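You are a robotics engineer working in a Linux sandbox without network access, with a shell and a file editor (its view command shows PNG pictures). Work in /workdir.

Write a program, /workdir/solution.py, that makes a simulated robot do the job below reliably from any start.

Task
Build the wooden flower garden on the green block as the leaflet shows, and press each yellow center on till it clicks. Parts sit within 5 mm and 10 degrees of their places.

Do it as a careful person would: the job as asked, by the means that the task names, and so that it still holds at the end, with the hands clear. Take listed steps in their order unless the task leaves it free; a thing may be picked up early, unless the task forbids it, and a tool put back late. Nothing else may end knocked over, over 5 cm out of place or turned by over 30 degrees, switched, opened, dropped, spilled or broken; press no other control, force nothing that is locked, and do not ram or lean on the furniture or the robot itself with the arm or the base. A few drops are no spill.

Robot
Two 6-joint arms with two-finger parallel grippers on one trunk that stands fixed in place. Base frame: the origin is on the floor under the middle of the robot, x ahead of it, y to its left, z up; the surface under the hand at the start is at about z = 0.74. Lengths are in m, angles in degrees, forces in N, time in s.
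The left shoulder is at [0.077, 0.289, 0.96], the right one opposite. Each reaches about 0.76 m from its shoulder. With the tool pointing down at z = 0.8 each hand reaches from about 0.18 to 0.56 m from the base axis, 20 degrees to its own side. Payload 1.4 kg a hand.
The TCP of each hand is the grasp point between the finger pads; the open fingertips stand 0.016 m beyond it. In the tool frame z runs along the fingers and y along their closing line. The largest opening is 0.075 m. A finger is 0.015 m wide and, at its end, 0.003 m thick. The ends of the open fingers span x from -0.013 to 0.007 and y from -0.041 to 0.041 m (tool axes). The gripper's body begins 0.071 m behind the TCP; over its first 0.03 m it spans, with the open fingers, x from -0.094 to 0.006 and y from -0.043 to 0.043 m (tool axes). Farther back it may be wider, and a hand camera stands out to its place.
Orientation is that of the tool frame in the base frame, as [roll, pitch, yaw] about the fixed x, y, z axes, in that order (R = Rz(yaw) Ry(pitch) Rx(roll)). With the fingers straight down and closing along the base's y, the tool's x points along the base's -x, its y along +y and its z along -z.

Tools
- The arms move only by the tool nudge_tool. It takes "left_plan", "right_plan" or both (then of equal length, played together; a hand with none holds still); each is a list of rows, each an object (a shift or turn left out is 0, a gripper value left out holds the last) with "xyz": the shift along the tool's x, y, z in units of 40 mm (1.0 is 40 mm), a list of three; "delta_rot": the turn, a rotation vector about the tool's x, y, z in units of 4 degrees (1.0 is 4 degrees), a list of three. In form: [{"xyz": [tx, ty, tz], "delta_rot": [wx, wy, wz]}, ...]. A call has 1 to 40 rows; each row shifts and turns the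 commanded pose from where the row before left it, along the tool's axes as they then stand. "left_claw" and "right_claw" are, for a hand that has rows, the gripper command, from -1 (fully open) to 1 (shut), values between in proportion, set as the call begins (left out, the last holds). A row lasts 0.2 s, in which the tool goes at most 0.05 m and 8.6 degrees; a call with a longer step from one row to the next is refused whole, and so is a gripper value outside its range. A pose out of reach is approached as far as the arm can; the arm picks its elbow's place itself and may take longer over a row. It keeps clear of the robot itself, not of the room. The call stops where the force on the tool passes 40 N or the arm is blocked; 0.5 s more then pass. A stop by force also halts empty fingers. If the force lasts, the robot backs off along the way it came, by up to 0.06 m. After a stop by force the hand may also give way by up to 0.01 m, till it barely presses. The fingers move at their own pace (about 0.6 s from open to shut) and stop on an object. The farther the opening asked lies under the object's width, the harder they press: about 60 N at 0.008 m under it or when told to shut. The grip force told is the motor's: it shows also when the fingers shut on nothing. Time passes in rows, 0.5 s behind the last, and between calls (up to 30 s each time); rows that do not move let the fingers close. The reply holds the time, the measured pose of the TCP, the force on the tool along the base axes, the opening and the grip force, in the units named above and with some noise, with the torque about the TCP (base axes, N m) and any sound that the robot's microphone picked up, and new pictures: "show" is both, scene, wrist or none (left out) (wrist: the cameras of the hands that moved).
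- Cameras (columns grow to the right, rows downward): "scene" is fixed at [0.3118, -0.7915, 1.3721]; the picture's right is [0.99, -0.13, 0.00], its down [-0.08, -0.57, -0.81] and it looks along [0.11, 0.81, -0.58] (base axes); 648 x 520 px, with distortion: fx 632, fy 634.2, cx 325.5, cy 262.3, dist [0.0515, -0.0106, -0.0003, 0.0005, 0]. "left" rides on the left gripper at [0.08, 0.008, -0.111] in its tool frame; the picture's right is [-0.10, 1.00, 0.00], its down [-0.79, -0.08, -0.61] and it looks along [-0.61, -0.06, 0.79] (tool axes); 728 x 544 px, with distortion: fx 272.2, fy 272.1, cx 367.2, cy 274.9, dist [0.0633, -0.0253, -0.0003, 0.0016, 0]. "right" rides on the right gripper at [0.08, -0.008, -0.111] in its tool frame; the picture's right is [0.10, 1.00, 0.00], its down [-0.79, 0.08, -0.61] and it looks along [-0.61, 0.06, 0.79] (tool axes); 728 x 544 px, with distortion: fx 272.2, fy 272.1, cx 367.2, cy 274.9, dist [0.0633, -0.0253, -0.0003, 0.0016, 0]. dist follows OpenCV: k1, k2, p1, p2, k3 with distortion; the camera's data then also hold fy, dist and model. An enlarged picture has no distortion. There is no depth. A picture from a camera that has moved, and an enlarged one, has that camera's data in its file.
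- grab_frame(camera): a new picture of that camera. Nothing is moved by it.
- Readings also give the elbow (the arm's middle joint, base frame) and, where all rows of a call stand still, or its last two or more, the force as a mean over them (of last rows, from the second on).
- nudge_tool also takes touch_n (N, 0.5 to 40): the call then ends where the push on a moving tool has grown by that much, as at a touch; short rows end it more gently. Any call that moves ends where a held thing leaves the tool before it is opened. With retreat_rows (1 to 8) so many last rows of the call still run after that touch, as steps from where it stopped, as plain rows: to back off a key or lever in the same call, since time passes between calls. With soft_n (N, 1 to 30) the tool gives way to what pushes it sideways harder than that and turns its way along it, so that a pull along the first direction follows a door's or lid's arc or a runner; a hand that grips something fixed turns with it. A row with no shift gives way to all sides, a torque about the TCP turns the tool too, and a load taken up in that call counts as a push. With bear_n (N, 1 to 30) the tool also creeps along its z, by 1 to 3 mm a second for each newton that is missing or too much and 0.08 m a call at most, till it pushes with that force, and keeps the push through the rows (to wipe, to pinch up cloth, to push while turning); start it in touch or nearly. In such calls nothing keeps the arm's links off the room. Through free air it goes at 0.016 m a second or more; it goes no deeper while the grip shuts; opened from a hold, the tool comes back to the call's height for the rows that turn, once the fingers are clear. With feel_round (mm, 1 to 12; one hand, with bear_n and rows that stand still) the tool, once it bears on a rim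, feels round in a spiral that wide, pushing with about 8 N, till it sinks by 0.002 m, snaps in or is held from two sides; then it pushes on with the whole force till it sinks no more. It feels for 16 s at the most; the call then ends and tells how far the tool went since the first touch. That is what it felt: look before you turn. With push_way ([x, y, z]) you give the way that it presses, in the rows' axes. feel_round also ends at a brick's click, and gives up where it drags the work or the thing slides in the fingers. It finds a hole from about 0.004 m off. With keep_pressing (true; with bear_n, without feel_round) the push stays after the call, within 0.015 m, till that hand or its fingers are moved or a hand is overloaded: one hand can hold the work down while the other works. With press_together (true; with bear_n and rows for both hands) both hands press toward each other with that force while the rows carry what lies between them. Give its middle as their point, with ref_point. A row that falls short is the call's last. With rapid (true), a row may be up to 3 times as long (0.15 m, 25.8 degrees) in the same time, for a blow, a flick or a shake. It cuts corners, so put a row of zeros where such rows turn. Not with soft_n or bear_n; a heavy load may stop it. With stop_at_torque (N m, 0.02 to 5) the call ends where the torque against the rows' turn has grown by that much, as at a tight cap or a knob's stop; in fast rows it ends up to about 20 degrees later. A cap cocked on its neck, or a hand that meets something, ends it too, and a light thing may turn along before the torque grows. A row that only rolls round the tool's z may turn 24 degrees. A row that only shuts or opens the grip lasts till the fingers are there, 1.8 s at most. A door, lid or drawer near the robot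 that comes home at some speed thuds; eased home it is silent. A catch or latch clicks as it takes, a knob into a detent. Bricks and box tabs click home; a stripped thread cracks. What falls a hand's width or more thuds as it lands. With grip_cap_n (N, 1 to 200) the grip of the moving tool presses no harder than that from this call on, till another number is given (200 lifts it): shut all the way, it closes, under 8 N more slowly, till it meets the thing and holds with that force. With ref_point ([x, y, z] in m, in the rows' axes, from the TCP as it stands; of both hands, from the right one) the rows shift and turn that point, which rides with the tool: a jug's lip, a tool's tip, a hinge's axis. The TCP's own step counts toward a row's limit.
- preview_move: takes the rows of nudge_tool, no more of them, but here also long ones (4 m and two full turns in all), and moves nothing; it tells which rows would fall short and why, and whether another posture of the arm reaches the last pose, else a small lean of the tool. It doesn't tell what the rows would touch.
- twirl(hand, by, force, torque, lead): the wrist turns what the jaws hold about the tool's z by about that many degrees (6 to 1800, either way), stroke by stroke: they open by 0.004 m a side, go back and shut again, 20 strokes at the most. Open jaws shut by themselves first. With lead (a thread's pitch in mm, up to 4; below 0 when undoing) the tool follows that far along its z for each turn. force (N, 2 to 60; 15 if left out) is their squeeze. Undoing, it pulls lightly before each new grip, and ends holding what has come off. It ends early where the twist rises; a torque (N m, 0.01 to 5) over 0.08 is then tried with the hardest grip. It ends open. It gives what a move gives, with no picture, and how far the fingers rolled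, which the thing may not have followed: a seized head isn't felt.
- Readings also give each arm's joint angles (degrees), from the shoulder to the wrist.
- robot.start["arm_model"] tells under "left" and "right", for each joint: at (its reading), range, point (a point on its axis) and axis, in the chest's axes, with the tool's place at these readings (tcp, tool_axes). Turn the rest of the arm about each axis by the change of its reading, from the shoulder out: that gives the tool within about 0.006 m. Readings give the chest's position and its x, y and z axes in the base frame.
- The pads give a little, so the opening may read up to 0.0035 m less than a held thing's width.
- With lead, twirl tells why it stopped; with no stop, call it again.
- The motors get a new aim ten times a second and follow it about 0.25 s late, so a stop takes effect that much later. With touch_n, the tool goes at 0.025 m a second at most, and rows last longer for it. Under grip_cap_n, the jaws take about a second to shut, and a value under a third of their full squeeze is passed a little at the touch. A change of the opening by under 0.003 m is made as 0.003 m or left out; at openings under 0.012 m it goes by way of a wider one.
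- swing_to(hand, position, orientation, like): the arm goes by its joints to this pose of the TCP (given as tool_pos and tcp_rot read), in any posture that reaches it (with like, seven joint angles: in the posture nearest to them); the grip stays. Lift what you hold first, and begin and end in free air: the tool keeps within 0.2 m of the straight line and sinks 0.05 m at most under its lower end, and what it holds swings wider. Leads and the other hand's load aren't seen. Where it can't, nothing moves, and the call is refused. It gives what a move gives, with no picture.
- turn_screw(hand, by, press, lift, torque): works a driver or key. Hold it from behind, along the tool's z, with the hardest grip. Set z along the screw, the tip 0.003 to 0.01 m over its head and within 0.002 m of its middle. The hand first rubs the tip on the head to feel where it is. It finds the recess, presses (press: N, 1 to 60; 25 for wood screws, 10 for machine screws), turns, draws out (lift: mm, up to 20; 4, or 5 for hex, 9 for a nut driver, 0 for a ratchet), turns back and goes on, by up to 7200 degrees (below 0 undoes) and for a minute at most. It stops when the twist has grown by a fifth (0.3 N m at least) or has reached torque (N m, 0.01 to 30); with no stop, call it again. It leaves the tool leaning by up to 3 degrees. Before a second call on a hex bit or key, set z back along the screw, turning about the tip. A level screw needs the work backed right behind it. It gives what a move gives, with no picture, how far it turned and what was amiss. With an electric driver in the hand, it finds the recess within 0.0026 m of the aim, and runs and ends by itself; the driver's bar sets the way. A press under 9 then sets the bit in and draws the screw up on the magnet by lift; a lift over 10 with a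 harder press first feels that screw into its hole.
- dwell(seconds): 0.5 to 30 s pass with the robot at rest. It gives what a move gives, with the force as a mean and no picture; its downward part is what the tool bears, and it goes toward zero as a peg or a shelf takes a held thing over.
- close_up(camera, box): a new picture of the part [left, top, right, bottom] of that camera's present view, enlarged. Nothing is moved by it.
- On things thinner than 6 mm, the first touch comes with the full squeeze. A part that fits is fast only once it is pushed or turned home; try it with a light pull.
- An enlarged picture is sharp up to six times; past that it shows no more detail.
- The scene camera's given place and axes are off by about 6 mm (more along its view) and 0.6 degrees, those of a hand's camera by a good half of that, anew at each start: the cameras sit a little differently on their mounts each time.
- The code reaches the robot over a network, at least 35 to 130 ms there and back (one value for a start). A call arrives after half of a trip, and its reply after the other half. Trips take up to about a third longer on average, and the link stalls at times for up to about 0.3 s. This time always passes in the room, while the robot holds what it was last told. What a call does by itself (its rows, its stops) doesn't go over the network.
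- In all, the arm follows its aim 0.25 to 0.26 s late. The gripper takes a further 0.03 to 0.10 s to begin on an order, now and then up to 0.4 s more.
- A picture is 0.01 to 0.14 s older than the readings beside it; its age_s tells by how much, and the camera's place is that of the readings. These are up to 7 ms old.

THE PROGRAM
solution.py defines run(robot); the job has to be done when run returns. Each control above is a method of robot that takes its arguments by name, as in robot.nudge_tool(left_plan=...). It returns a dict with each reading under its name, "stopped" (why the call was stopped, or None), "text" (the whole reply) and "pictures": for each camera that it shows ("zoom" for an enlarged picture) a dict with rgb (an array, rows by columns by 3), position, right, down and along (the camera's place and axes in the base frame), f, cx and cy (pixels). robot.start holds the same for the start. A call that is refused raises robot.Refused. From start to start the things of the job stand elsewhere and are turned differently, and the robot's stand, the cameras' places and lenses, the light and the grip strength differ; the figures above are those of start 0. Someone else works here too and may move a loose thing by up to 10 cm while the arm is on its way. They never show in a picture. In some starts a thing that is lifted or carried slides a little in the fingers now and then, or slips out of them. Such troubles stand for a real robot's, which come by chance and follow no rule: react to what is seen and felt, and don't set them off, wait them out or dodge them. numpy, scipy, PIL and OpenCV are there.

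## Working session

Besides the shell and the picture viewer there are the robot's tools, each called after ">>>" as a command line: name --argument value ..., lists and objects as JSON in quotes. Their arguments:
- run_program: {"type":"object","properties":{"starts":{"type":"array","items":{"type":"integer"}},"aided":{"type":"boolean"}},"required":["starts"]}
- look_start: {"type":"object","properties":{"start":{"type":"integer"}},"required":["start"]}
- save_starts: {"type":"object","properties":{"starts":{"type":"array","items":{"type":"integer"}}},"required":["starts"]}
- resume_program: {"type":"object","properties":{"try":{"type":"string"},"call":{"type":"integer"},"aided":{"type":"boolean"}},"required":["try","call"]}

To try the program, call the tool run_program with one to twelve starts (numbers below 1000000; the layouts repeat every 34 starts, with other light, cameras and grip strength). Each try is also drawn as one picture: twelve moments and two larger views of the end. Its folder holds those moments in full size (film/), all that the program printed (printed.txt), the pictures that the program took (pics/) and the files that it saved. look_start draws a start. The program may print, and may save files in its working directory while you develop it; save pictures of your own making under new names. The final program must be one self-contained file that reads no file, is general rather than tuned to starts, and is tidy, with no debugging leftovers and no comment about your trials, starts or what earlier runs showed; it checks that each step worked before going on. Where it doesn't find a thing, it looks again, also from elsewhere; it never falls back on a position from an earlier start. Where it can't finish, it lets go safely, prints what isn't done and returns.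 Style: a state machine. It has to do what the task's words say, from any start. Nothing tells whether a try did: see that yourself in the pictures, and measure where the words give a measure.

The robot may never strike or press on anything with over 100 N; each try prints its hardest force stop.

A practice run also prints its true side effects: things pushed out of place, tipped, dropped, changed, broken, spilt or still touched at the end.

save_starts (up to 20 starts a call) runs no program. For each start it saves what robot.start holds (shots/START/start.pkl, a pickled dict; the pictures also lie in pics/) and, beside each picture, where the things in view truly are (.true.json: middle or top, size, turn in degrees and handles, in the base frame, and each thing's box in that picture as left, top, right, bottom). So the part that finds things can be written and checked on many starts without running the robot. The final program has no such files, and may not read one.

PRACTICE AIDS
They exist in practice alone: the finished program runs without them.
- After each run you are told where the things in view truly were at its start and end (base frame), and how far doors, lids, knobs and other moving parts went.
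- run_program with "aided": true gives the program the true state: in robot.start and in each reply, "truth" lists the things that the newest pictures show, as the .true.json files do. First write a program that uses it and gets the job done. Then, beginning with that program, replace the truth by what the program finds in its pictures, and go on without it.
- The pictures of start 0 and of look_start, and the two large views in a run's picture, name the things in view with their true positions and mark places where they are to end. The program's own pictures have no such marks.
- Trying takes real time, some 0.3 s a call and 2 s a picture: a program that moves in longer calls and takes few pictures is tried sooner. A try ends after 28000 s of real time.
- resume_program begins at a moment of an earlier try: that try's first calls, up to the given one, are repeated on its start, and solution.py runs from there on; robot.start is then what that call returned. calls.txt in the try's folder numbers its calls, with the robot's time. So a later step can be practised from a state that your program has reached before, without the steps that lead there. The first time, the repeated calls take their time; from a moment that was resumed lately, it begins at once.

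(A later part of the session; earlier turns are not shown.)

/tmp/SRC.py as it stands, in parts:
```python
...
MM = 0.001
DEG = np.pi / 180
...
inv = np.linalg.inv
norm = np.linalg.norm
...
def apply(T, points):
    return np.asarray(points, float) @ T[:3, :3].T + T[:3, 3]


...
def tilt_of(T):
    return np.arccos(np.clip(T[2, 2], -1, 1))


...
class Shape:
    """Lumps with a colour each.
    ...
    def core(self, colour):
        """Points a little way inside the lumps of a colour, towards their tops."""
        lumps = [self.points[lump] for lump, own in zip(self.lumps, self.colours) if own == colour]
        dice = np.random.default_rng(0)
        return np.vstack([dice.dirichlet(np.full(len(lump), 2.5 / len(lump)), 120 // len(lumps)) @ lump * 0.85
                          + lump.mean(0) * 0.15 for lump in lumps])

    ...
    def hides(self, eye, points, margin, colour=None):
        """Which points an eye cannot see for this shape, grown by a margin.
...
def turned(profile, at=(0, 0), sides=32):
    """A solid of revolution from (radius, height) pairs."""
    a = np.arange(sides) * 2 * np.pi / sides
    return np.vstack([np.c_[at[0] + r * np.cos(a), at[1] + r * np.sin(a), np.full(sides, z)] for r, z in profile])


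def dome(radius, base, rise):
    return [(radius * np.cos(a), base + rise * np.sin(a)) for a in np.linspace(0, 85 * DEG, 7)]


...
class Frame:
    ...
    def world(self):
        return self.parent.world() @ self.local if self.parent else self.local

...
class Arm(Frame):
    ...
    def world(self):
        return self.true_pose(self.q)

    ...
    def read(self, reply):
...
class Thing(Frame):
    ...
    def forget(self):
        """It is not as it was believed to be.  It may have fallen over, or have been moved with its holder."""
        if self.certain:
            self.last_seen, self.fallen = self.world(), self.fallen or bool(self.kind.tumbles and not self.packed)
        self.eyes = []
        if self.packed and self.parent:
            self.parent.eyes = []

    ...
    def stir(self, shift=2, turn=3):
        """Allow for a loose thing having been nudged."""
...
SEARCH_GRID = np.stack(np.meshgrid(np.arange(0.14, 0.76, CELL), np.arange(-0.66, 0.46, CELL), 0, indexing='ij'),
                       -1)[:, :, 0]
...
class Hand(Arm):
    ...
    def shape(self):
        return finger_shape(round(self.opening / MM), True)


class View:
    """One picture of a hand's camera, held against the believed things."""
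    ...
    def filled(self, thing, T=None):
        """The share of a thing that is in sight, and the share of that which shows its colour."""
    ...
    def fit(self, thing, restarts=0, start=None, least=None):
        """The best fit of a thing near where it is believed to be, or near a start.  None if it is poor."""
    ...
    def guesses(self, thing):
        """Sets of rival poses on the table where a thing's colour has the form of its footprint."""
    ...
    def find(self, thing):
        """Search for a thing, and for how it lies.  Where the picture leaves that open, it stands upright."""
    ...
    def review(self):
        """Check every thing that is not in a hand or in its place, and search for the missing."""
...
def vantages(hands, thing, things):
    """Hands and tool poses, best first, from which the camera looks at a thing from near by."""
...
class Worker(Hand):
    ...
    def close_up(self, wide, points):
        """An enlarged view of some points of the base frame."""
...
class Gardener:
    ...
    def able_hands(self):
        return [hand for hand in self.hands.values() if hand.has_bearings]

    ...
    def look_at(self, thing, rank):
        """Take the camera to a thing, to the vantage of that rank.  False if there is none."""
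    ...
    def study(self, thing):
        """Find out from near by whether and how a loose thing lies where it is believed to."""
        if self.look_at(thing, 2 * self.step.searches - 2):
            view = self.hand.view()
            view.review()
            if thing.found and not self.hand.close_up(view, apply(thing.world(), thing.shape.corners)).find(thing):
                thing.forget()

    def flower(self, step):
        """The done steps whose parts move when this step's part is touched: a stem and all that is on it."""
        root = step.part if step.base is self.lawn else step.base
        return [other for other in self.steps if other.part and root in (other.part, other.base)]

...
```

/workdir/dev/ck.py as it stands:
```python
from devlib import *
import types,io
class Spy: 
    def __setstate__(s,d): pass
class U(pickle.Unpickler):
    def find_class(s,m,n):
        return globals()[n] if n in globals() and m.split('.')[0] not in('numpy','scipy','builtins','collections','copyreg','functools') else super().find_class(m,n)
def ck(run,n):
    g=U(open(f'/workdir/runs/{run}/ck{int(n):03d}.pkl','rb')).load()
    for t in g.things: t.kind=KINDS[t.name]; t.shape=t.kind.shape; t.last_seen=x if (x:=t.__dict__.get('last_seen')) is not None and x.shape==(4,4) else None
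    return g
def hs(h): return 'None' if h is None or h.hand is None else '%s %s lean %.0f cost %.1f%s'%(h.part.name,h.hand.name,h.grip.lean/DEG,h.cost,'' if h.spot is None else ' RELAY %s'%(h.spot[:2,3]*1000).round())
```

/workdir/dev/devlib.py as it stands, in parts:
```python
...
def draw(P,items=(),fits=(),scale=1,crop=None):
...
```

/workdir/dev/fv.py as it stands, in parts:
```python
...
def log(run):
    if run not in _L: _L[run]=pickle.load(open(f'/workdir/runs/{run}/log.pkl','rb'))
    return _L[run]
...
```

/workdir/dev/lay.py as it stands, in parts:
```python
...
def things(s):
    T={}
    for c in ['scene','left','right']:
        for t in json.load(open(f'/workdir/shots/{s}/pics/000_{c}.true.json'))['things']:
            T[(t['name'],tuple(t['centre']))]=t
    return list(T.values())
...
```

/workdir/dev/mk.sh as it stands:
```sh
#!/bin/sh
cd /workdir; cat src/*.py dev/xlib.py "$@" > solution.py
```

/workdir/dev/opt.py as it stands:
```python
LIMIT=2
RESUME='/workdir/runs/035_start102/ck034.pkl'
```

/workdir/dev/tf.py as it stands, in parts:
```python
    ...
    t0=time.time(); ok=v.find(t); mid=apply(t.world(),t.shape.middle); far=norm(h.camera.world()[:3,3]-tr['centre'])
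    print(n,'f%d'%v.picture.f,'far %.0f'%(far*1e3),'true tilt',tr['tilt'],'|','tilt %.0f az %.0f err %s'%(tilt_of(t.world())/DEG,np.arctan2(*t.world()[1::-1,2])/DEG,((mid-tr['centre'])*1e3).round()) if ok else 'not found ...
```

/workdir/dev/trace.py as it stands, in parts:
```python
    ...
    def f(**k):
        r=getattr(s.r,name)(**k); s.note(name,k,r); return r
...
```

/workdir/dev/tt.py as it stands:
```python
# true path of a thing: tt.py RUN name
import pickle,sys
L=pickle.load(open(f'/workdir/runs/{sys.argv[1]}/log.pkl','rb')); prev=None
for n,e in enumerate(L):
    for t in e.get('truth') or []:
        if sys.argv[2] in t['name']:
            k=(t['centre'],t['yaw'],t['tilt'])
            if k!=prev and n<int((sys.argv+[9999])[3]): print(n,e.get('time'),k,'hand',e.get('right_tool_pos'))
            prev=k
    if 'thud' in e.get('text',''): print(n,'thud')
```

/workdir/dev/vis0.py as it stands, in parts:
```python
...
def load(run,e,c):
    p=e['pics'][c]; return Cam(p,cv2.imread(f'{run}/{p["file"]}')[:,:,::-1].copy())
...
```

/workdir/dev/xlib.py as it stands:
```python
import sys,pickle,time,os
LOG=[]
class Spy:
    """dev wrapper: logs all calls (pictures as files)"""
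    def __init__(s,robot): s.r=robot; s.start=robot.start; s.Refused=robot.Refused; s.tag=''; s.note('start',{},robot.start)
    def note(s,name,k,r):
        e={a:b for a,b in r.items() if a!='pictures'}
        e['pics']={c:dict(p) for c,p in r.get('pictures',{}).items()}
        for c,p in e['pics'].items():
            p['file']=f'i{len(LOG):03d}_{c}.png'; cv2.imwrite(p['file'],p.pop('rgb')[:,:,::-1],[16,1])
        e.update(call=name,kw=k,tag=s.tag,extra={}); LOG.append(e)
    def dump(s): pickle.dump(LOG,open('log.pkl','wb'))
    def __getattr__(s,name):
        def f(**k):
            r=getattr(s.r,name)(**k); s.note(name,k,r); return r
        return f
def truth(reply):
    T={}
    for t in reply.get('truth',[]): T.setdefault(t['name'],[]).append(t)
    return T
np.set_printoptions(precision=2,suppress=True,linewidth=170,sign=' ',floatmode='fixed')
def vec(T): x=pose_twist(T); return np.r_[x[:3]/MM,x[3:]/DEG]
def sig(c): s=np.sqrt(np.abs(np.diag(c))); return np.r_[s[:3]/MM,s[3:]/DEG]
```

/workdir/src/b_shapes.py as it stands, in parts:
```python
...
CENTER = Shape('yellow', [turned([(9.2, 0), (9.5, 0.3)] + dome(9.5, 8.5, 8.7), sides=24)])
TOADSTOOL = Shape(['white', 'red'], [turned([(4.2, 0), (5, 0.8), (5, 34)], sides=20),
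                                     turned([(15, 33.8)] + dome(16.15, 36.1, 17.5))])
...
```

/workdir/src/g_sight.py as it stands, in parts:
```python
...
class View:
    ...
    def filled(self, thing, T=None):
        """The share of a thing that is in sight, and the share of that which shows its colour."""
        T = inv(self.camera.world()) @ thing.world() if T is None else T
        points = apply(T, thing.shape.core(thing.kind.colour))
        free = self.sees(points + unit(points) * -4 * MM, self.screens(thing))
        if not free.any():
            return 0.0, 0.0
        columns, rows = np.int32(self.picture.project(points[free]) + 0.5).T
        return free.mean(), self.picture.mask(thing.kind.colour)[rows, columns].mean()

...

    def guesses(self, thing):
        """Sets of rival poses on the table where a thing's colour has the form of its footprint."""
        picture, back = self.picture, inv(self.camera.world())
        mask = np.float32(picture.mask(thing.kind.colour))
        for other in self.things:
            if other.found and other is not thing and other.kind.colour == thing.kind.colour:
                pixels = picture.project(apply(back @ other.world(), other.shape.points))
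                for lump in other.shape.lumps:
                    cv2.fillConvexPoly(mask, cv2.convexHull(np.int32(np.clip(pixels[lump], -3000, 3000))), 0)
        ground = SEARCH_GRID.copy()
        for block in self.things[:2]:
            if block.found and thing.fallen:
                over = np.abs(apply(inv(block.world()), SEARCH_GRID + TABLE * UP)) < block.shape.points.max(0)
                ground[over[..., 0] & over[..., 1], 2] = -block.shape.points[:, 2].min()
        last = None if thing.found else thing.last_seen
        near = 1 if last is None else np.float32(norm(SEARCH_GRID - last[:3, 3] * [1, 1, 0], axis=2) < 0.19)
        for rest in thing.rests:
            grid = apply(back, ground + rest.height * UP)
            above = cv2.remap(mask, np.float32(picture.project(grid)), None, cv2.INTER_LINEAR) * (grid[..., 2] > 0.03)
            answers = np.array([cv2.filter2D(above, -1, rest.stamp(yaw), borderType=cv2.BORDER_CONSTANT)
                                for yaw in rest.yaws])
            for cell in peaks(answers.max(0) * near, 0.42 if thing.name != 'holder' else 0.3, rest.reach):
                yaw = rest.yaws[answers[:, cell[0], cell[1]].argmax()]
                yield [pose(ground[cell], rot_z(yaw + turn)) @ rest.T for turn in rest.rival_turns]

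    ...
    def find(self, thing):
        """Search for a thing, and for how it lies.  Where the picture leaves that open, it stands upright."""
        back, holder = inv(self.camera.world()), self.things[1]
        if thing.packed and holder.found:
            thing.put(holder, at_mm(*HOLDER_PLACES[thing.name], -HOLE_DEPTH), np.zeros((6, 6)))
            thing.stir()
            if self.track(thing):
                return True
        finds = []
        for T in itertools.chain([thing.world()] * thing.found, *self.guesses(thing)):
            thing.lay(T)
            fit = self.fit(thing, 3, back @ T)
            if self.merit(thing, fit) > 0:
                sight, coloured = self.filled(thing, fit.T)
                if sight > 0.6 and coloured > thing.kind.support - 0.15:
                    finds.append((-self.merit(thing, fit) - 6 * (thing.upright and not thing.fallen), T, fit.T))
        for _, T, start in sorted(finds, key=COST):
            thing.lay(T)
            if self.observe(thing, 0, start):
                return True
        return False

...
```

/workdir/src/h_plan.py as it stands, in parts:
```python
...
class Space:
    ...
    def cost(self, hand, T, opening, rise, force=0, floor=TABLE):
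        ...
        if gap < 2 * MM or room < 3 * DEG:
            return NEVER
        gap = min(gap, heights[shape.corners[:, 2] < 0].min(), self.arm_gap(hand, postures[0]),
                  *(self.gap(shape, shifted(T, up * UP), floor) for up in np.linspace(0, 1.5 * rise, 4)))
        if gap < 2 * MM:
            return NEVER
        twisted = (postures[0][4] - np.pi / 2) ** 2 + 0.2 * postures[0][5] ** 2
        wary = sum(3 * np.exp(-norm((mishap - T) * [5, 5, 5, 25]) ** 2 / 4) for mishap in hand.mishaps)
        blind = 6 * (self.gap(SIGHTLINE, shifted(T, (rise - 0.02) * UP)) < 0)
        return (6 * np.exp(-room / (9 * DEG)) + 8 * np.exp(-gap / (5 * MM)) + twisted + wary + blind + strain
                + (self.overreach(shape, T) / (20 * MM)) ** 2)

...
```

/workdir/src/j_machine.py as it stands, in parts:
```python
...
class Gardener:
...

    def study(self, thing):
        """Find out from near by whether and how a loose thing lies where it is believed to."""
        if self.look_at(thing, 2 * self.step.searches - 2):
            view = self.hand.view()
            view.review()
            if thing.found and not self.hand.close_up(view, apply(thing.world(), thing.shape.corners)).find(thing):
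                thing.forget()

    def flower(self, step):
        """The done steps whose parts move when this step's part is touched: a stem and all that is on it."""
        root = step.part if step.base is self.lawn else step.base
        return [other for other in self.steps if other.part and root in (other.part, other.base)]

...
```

```bash
cd /workdir; export OMP_NUM_THREADS=1; grep -E "^[A-Z]" runs/036_start102/trace.txt | tr '\n' ';'; echo; grep -E "#[4-9] fit toad" runs/036_start102/trace.txt | awk '{k=$1; a[k]=$0} END{for(k in a) print a[k]}' | sort | cut -c1-130; ls runs/036_start102/ck*; cat > dev/q2.py <<'E'
from ck import *
for n in sys.argv[2:]:
    g=ck(sys.argv[1],n); t=g.things[9]; print(n,t.found,len(t.eyes),(apply(t.world(),t.shape.middle)*1e3).round(),t.world()[:3,2],g.steps[1].hauls,g.steps[1].searches)
E
python3 dev/q2.py 036_start102 2 4; rm -f dev/t1.png; python3 dev/fv.py -w 720 036_start102:3 036_start102:4 > /dev/null
```

```text
CHOOSE @0 t105;APPROACH @0 t105 toadstool right lean 22 x-4 cost 1.8;CHOOSE @1 t113;APPROACH @1 t113 toadstool right lean -108 x10 cost 27.7 RELAY;CHOOSE @2 t126;APPROACH @2 t126 toadstool right lean 142 x-6 cost 28.3 RELAY;GRIP @4 t139;CHOOSE @4 t139;APPROACH @4 t139 toadstool right lean -90 x11 cost 13.8 RELAY;GRIP @6 t164;CHOOSE @6 t164;APPROACH @6 t164 toadstool right lean -127 x8 cost 28.8 RELAY;GRIP @8 t188;CHOOSE @8 t188;SEARCH @8 t188;CHOOSE @8 t188;SEARCH @8 t188;CHOOSE @8 t188;SEARCH @8 t188;CHOOSE @8 t188;SEARCH @8 t188;CHOOSE @8 t188;SEARCH @8 t188;CHOOSE @8 t188;SEARCH @8 t188;CHOOSE @8 t188;FINISH @8 t188;
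    #4 fit toadstool f1625 sup 0.76 n164 d[-2.0 1.7 0.7 2.5 3.9 -7.1] s[0.66 0.14 0.54 0.16 0.45 2.16]
    #5 fit toadstool f272 sup 0.76 n39 d[-0.2 -0.1 -0.0 -0.3 0.5 -0.1] s[1.11 0.18 0.26 0.37 0.99 3.47]
    #6 fit toadstool f1201 sup 0.82 n203 d[-6.4 -1.7 2.1 -0.3 0.6 -15.2] s[0.38 0.28 0.17 0.28 0.40 2.37]
    #7 fit toadstool f272 sup 0.80 n48 d[-1.2 1.3 0.5 0.2 0.2 -1.0] s[1.17 0.29 0.27 0.38 1.10 3.34]
    #8 fit toadstool f1166 sup 0.93 n77 d[1.0 -0.1 5.9 -3.3 -8.2 -1.1] s[1.10 0.79 1.57 1.36 2.01 3.01]
runs/036_start102/ck000.pkl
runs/036_start102/ck001.pkl
runs/036_start102/ck002.pkl
runs/036_start102/ck004.pkl
runs/036_start102/ck006.pkl
runs/036_start102/ck008.pkl
2 True 2 [ 656.00 -253.00  765.00] [-0.04  0.00 -1.00] 2 0
4 True 4 [ 660.00 -255.00  764.00] [-0.60  0.31 -0.74] 3 0
```

View /workdir/dev/t1.png

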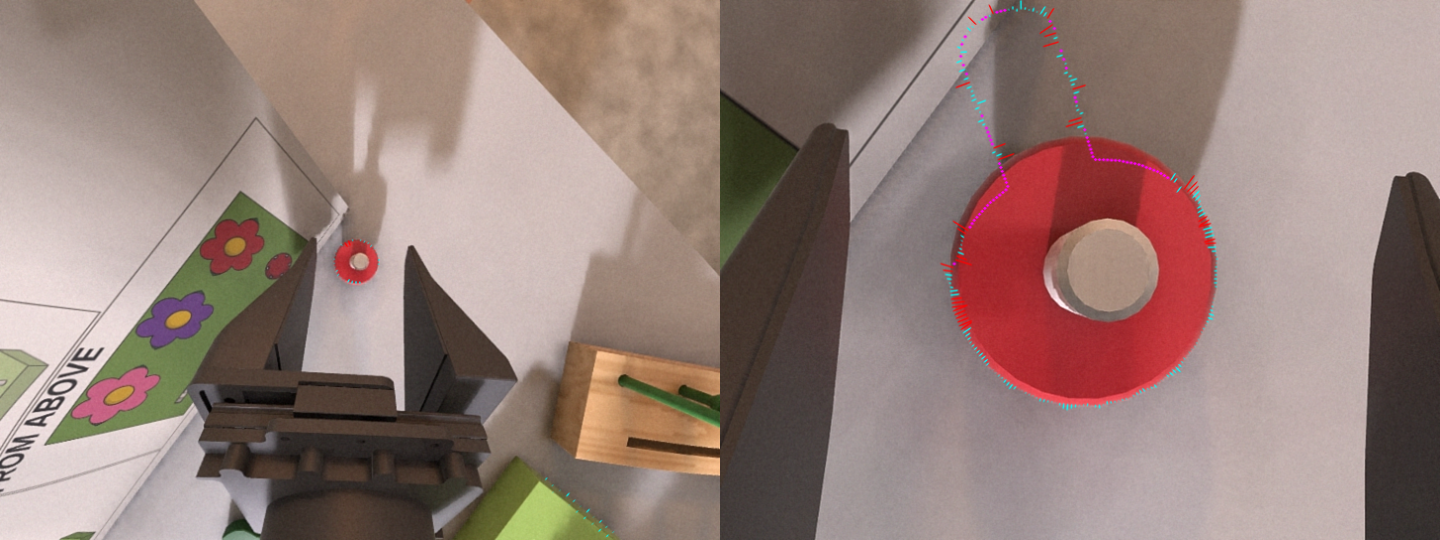

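```bash
cd /workdir; export OMP_NUM_THREADS=1; cat > dev/q3.py <<'E'
from ck import *
run='036_start102'; L=pickle.load(open(f'/workdir/runs/{run}/log.pkl','rb'))
g=ck(run,2); h=g.hands['right']; h.read(L[3]); d=dict(L[4]['pics']['zoom']); d['rgb']=cv2.imread(f'/workdir/runs/{run}/'+d['file'])[:,:,::-1]
v=View(h,d,g.things); t=g.things[9]; f=v.fit(t,6); print(f.support,v.filled(t,f.T))
g=ck(run,8); t=g.things[9]; print(t.found,len(t.eyes),(apply(t.world(),t.shape.middle)*1e3).round(),t.world()[:3,2],len(vantages(g.able_hands(),t,g.things)))
E
python3 dev/q3.py;  rm -f dev/t1.png; python3 dev/fv.py -w 480 036_start102:6 036_start102:7 036_start102:8 > /dev/null; grep "#8 fit toad" runs/036_start102/trace.txt | cut -c1-60 | sort -k6 -r | head -5
```

```text
0.995260663507109 (np.float64(1.0), np.float64(0.31666666666666665))
True 8 [ 786.00 -190.00  753.00] [ 0.72 -0.02 -0.69] 0
    #8 fit toadstool f1166 sup 0.99 n84 d[-29.5 24.9 65.1 -9
    #8 fit toadstool f1166 sup 0.98 n83 d[-33.5 -2.1 71.6 19
    #8 fit toadstool f1166 sup 0.95 n80 d[-17.6 42.8 45.9 -3
    #8 fit toadstool f1166 sup 0.93 n77 d[1.0 -0.1 5.9 -3.3 
    #8 fit toadstool f1166 sup 0.91 n77 d[7.0 -6.5 -66.3 -13
```

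View /workdir/dev/t1.png

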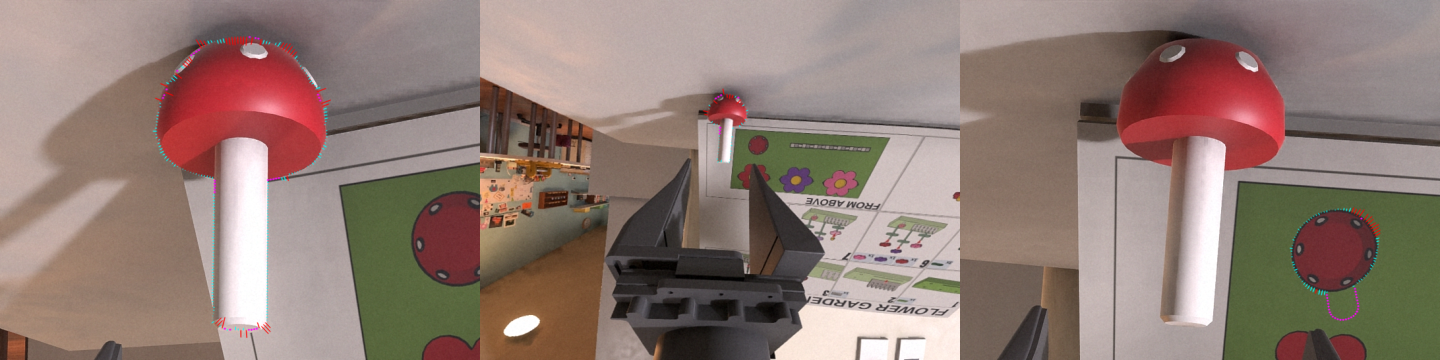

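```bash
cd /workdir; export OMP_NUM_THREADS=1; python3 - <<'E'
from dev.ed import *
cut(B,"TOADSTOOL = Shape(","SIGHTLINE",'''STALK = Shape('white', [turned([(4.2, 0), (5, 0.8), (5, 34)], sides=20)])
TOADSTOOL = Shape(['white', 'red'], [STALK.points / MM, turned([(15, 33.8)] + dome(16.15, 36.1, 17.5))])
''')
sub(G,'''        points = apply(T, thing.shape.core(thing.kind.colour))
        free =''','''        points = thing.shape.core(thing.kind.colour)
        points = apply(T, points[~STALK.hides(inv(T)[:3, 3], points, 0)] if thing.shape is TOADSTOOL else points)
        free =''')
sub(G,'''        last = None if thing.found else thing.last_seen
        near = 1 if last is None else np.float32(norm(SEARCH_GRID - last[:3, 3] * [1, 1, 0], axis=2) < 0.19)
''','''        near = 1 if around is None else np.float32(norm(SEARCH_GRID - around * [1, 1, 0], axis=2) < within)
''')
sub(G,"    def guesses(self, thing):\n","    def guesses(self, thing, around=None, within=0):\n")
sub(G,'''        finds = []
        for T in itertools.chain([thing.world()] * thing.found, *self.guesses(thing)):
''','''        last, finds = thing.world() if thing.found else thing.last_seen, []
        near = () if last is None else (apply(last, thing.shape.middle), 0.05 if thing.found else 0.18)
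        for T in itertools.chain([last] * thing.found, *self.guesses(thing, *near)):
''')
cut(J,"    def study(self, thing):","    def flower(",'''    def study(self, thing):
        """Find out from near by whether and how a loose thing lies where it is believed to."""
        if not self.look_at(thing, 2 * self.step.searches - 2):
            return thing.forget()
        view = self.hand.view()
        view.review()
        if thing.found and not self.hand.close_up(view, apply(thing.world(), thing.shape.corners)).find(thing):
            thing.forget()

''')
E
cat > dev/q3.py <<'E'
from ck import *
run='036_start102'; L=pickle.load(open(f'/workdir/runs/{run}/log.pkl','rb'))
for c,n in((2,4),(4,6),(6,8)):
    g=ck(run,c); h=g.hands['right']; h.read(L[n-1]); t=g.things[9]
    for k in(n-1,n):
        d=dict(next(iter(L[k]['pics'].values()))); d['rgb']=cv2.imread(f'/workdir/runs/{run}/'+d['file'])[:,:,::-1]; v=View(h,d,g.things)
        if k<n: t.stir(); v.review(); t.stir()
        else: print('  guesses',[(round(tilt_of(r[0])/DEG),(apply(r[0],t.shape.middle)*1e3).round()) for r in v.guesses(t,apply(t.world(),t.shape.middle),.05)]); print('  ',v.find(t))
        print(k,t.found,(apply(t.world(),t.shape.middle)*1e3).round(),'tilt %.0f'%(tilt_of(t.world())/DEG))
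E
python3 dev/q3.py
```

```text
3 True [ 655.00 -253.00  762.00] tilt 174
  guesses [(0, array([ 652.00, -252.00,  767.00])), (72, array([ 665.00, -247.00,  753.00])), (95, array([ 643.00, -241.00,  757.00])), (123, array([ 644.00, -247.00,  762.00])), (152, array([ 649.00, -254.00,  765.00])), (180, array([ 654.00, -252.00,  767.00]))]
   True
4 True [ 653.00 -252.00  765.00] tilt 178
5 True [ 659.00 -255.00  763.00] tilt 141
  guesses [(72, array([ 622.00, -254.00,  753.00])), (72, array([ 698.00, -210.00,  753.00])), (95, array([ 636.00, -231.00,  757.00])), (95, array([ 698.00, -208.00,  757.00])), (123, array([ 635.00, -235.00,  762.00])), (152, array([ 636.00, -252.00,  765.00])), (180, array([ 648.00, -252.00,  767.00]))]
   True
6 True [ 654.00 -254.00  764.00] tilt 179
7 True [ 655.00 -252.00  764.00] tilt 179
  guesses [(72, array([ 619.00, -241.00,  753.00])), (95, array([ 616.00, -241.00,  757.00])), (123, array([ 623.00, -243.00,  762.00])), (152, array([ 628.00, -250.00,  765.00])), (180, array([ 644.00, -252.00,  767.00]))]
   True
8 True [ 657.00 -251.00  764.00] tilt 176
```

```bash
cd /workdir; awk 'length>120' src/*.py; sh dev/mk.sh dev/trace.py dev/opt.py; python3 -m py_compile solution.py && echo ok
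```

```text
ok
```

>>> resume_program --try "035_start102" --call 34 --aided true

```text
start 102: the program ran to its end; ended at 330 s after 73 calls; force stops 0; side effects: none; picture: runs/037_start102/film.png
truly, at the start (base frame, m): lawn block middle [0.384, -0.113, 0.753], turned -87.0 degrees; short stem middle [0.4, -0.345, 0.797], turned -149.0 degrees; leaf pair middle [0.567, 0.13, 0.744], turned 92.0 degrees; pink blossom middle [0.516, 0.21, 0.744], turned -164.0 degrees; long stem middle [0.443, -0.319, 0.83], turned -149.0 degrees; leaf pair middle [0.378, 0.168, 0.744], turned 109.0 degrees; purple blossom middle [0.292, 0.086, 0.744], turned -86.0 degrees; middling stem middle [0.358, -0.371, 0.812], turned -149.0 degrees; leaf pair middle [0.558, -0.055, 0.744], turned 23.0 degrees; red blossom middle [0.527, -0.13, 0.744], turned 14.0 degrees; picket fence middle [0.356, -0.321, 0.776], turned -149.0 degrees; wooden toadstool middle [0.552, -0.23, 0.766], turned -2.0 degrees; flower center middle [0.268, -0.034, 0.748], turned 86.0 degrees; flower center middle [0.497, -0.029, 0.748], turned 60.0 degrees; flower center middle [0.324, 0.145, 0.748], turned 16.0 degrees; stem block middle [0.367, -0.34, 0.752], turned -149.0 degrees
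truly, at the end (base frame, m): lawn block middle [0.384, -0.113, 0.753], turned -87.0 degrees; short stem middle [0.4, -0.345, 0.797], turned -149.0 degrees; leaf pair middle [0.567, 0.13, 0.744], turned 92.0 degrees; pink blossom middle [0.516, 0.21, 0.744], turned -164.0 degrees; long stem middle [0.443, -0.319, 0.83], turned -149.0 degrees; leaf pair middle [0.378, 0.168, 0.744], turned 109.0 degrees; purple blossom middle [0.292, 0.086, 0.744], turned -86.0 degrees; middling stem middle [0.358, -0.371, 0.812], turned -149.0 degrees; leaf pair middle [0.558, -0.055, 0.744], turned 23.0 degrees; red blossom middle [0.527, -0.13, 0.744], turned 14.0 degrees; picket fence middle [0.347, -0.08, 0.778], turned -87.0 degrees; wooden toadstool middle [0.357, -0.19, 0.774], turned 117.0 degrees; flower center middle [0.268, -0.034, 0.748], turned 86.0 degrees; flower center middle [0.497, -0.029, 0.748], turned 60.0 degrees; flower center middle [0.324, 0.145, 0.748], turned 16.0 degrees; worn pad middle [0.3, 0.345, 0.744], turned 180.0 degrees
Not put on: long stem, middling stem, short stem, leaf, leaf, leaf, pink blossom, red blossom, purple blossom, center, center, center
The last setback: the toadstool cannot be made out
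```

```bash
cd /workdir; export OMP_NUM_THREADS=1; grep -E "^[A-Z]" runs/037_start102/trace.txt | grep -v CHOOSE | tr '\n' ';'; echo; python3 dev/tt.py 037_start102 toad | cut -c1-60 | awk 'NR<22'; python3 - <<'E'
import re
for l in open('/workdir/runs/037_start102/trace.txt'):
    if l.startswith('RECOVER'): print(l)
E
```

```text
APPROACH @0 t105 toadstool right lean 22 x-4 cost 1.8;APPROACH @1 t113 toadstool right lean -108 x10 cost 19.6 RELAY;APPROACH @2 t126 toadstool right lean -127 x8 cost 28.8 RELAY;RECOVER @4 t130 the toadstool cannot be made out;APPROACH @6 t141 toadstool right lean 142 x-6 cost 27.9 RELAY;GRIP @8 t160;CARRY @15 t192;SET_DOWN @16 t199;APPROACH @22 t209 toadstool right lean 108 x-11 cost 10.3 RELAY;GRIP @24 t223;CARRY @29 t242;SET_DOWN @30 t244;APPROACH @36 t255 toadstool left lean 41 x-8 cost 5.4;GRIP @39 t265;CARRY @48 t287;SIGHT @49 t294;LINE_UP @50 t294;ENTER @56 t300;RELEASE @69 t319;CHECK @71 t322;FINISH @72 t322;
0 105.7 ([0.552, -0.23, 0.766], -2.0, 0) hand [0.349, -0.068
1 113.1 ([0.657, -0.255, 0.766], 149.0, 155) hand [0.551, -0
1 thud
2 125.7 ([0.646, -0.252, 0.766], 151.0, 180) hand [0.6567, -
14 190.0 ([0.647, -0.252, 0.766], 151.0, 180) hand [0.647, -
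15 192.0 ([0.651, -0.25, 0.814], 151.0, 179) hand [0.6509, -
16 199.4 ([0.375, 0.064, 0.783], 122.0, 95) hand [0.3795, 0.
18 202.3 ([0.382, 0.069, 0.79], 126.0, 94) hand [0.3889, 0.0
19 204.0 ([0.378, 0.067, 0.777], 124.0, 94) hand [0.3819, 0.
20 205.8 ([0.378, 0.067, 0.757], 123.0, 95) hand [0.3836, 0.
21 207.4 ([0.377, 0.068, 0.757], 124.0, 95) hand [0.3831, 0.
28 240.2 ([0.378, 0.067, 0.757], 125.0, 95) hand [0.3846, 0.
29 242.0 ([0.378, 0.068, 0.8], 125.0, 95) hand [0.3858, 0.06
30 244.5 ([0.446, 0.065, 0.78], -159.0, 73) hand [0.4519, 0.
32 247.8 ([0.45, 0.062, 0.781], -158.0, 72) hand [0.4565, 0.
33 249.4 ([0.45, 0.064, 0.775], -158.0, 72) hand [0.4542, 0.
34 251.6 ([0.447, 0.065, 0.752], -159.0, 73) hand [0.451, 0.
35 253.2 ([0.448, 0.065, 0.752], -143.0, 73) hand [0.45, 0.0
47 285.1 ([0.449, 0.064, 0.752], -144.0, 73) hand [0.2571, -
48 286.9 ([0.45, 0.064, 0.796], -144.0, 73) hand [0.257, -0.
49 294.5 ([0.354, -0.188, 0.804], 117.0, 0) hand [0.2566, -0
RECOVER @4 t130 the toadstool cannot be made out
```

```bash
cd /workdir; export OMP_NUM_THREADS=1; grep -E "#[34] (fit|FAIL) toad" runs/037_start102/trace.txt | cut -c1-120 | sort -k6 -r | head -6; rm -f dev/t1.png; cat > dev/q4.py <<'E'
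from ck import *
run='037_start102'; L=pickle.load(open(f'/workdir/runs/{run}/log.pkl','rb')); ims=[]
g=ck(run,2); h=g.hands['right']; h.read(L[3]); t=g.things[9]
for k in(3,4):
    d=dict(next(iter(L[k]['pics'].values()))); d['rgb']=cv2.imread(f'/workdir/runs/{run}/'+d['file'])[:,:,::-1]; v=View(h,d,g.things)
    if k==3: t.stir(); v.review(); t.stir()
    f=v.fit(t,12,least=.2); print(k,f.support,f.count,v.filled(t,f.T),tilt_of(t.world())/DEG); ims.append(draw(v.picture,fits=[f]))
cv2.imwrite('/workdir/dev/t1.png',np.hstack([cv2.resize(i,(728,544)) for i in ims]))
E
python3 dev/q4.py
```

```text
    #3 fit toadstool f272 sup 0.84 n49 d[-0.3 -1.3 0.8 0.6 1.0 1.0] s[0.85 0.60 0.31 0.61 0.83 4.40]
    #4 fit toadstool f1201 sup 0.64 n152 d[13.1 -9.1 -6.7 -8.7 -3.3 -5.0] s[0.45 0.11 0.11 0.17 0.36 4.10]
    #4 fit toadstool f1201 sup 0.64 n150 d[-6.0 -2.1 -13.7 -1.1 24.9 6.9] s[0.48 0.12 0.12 0.19 0.40 4.20]
    #4 fit toadstool f1201 sup 0.58 n115 d[-7.8 2.2 1.8 4.3 -2.1 5.8] s[0.89 0.18 0.22 0.28 1.03 5.50]
    #4 FAIL toadstool f1201 sup 0.56 n112 d[-3.1 -2.1 0.3 -1.1 5.4 14.4] s[0.62 0.70 0.22 0.75 0.73 6.50]
    #4 FAIL toadstool f1201 sup 0.55 n114 d[12.5 -12.8 -6.0 -13.8 -1.8 -21.0] s[0.66 0.21 0.13 0.32 0.64 5.56]
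3 0.8275862068965517 48 (np.float64(1.0), np.float64(0.9583333333333334)) 178.42291518830157
4 0.7420634920634921 187 (np.float64(1.0), np.float64(0.9833333333333333)) 178.42291518830157
```

View /workdir/dev/t1.png

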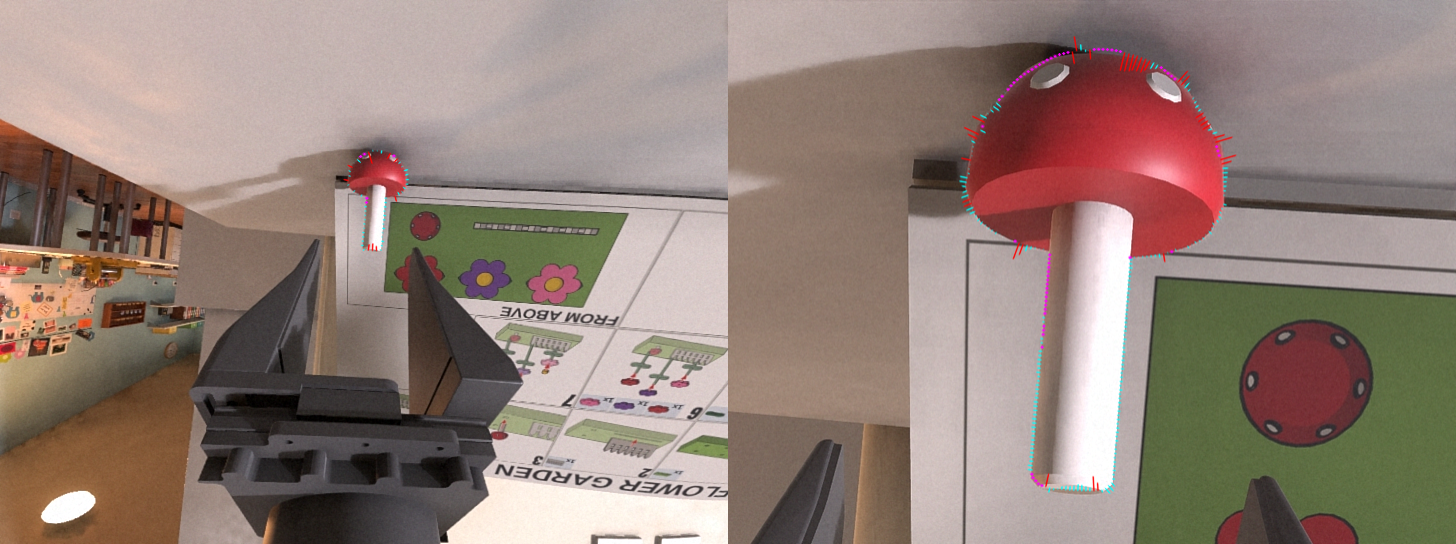

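```bash
cd /workdir && cat dev/opt.py && cat dev/mk.sh && wc -l src/*.py && ls runs | tail -20
```

```text
LIMIT=2
RESUME='/workdir/runs/035_start102/ck034.pkl'
#!/bin/sh
cd /workdir; cat src/*.py dev/xlib.py "$@" > solution.py
   164 src/a_geometry.py
   162 src/b_shapes.py
   243 src/c_vision.py
    59 src/d_belief.py
   141 src/e_arm.py
   147 src/f_things.py
   215 src/g_sight.py
   356 src/h_plan.py
   129 src/i_crew.py
   569 src/j_machine.py
  2185 total
032_start31
032_start32
032_start33
032_start6
033_start2
033_start33
034_start33
035_start100
035_start101
035_start102
035_start103
035_start104
035_start105
036_start102
037_start102
mock0
mock1
mock18
mock2
mock4
```

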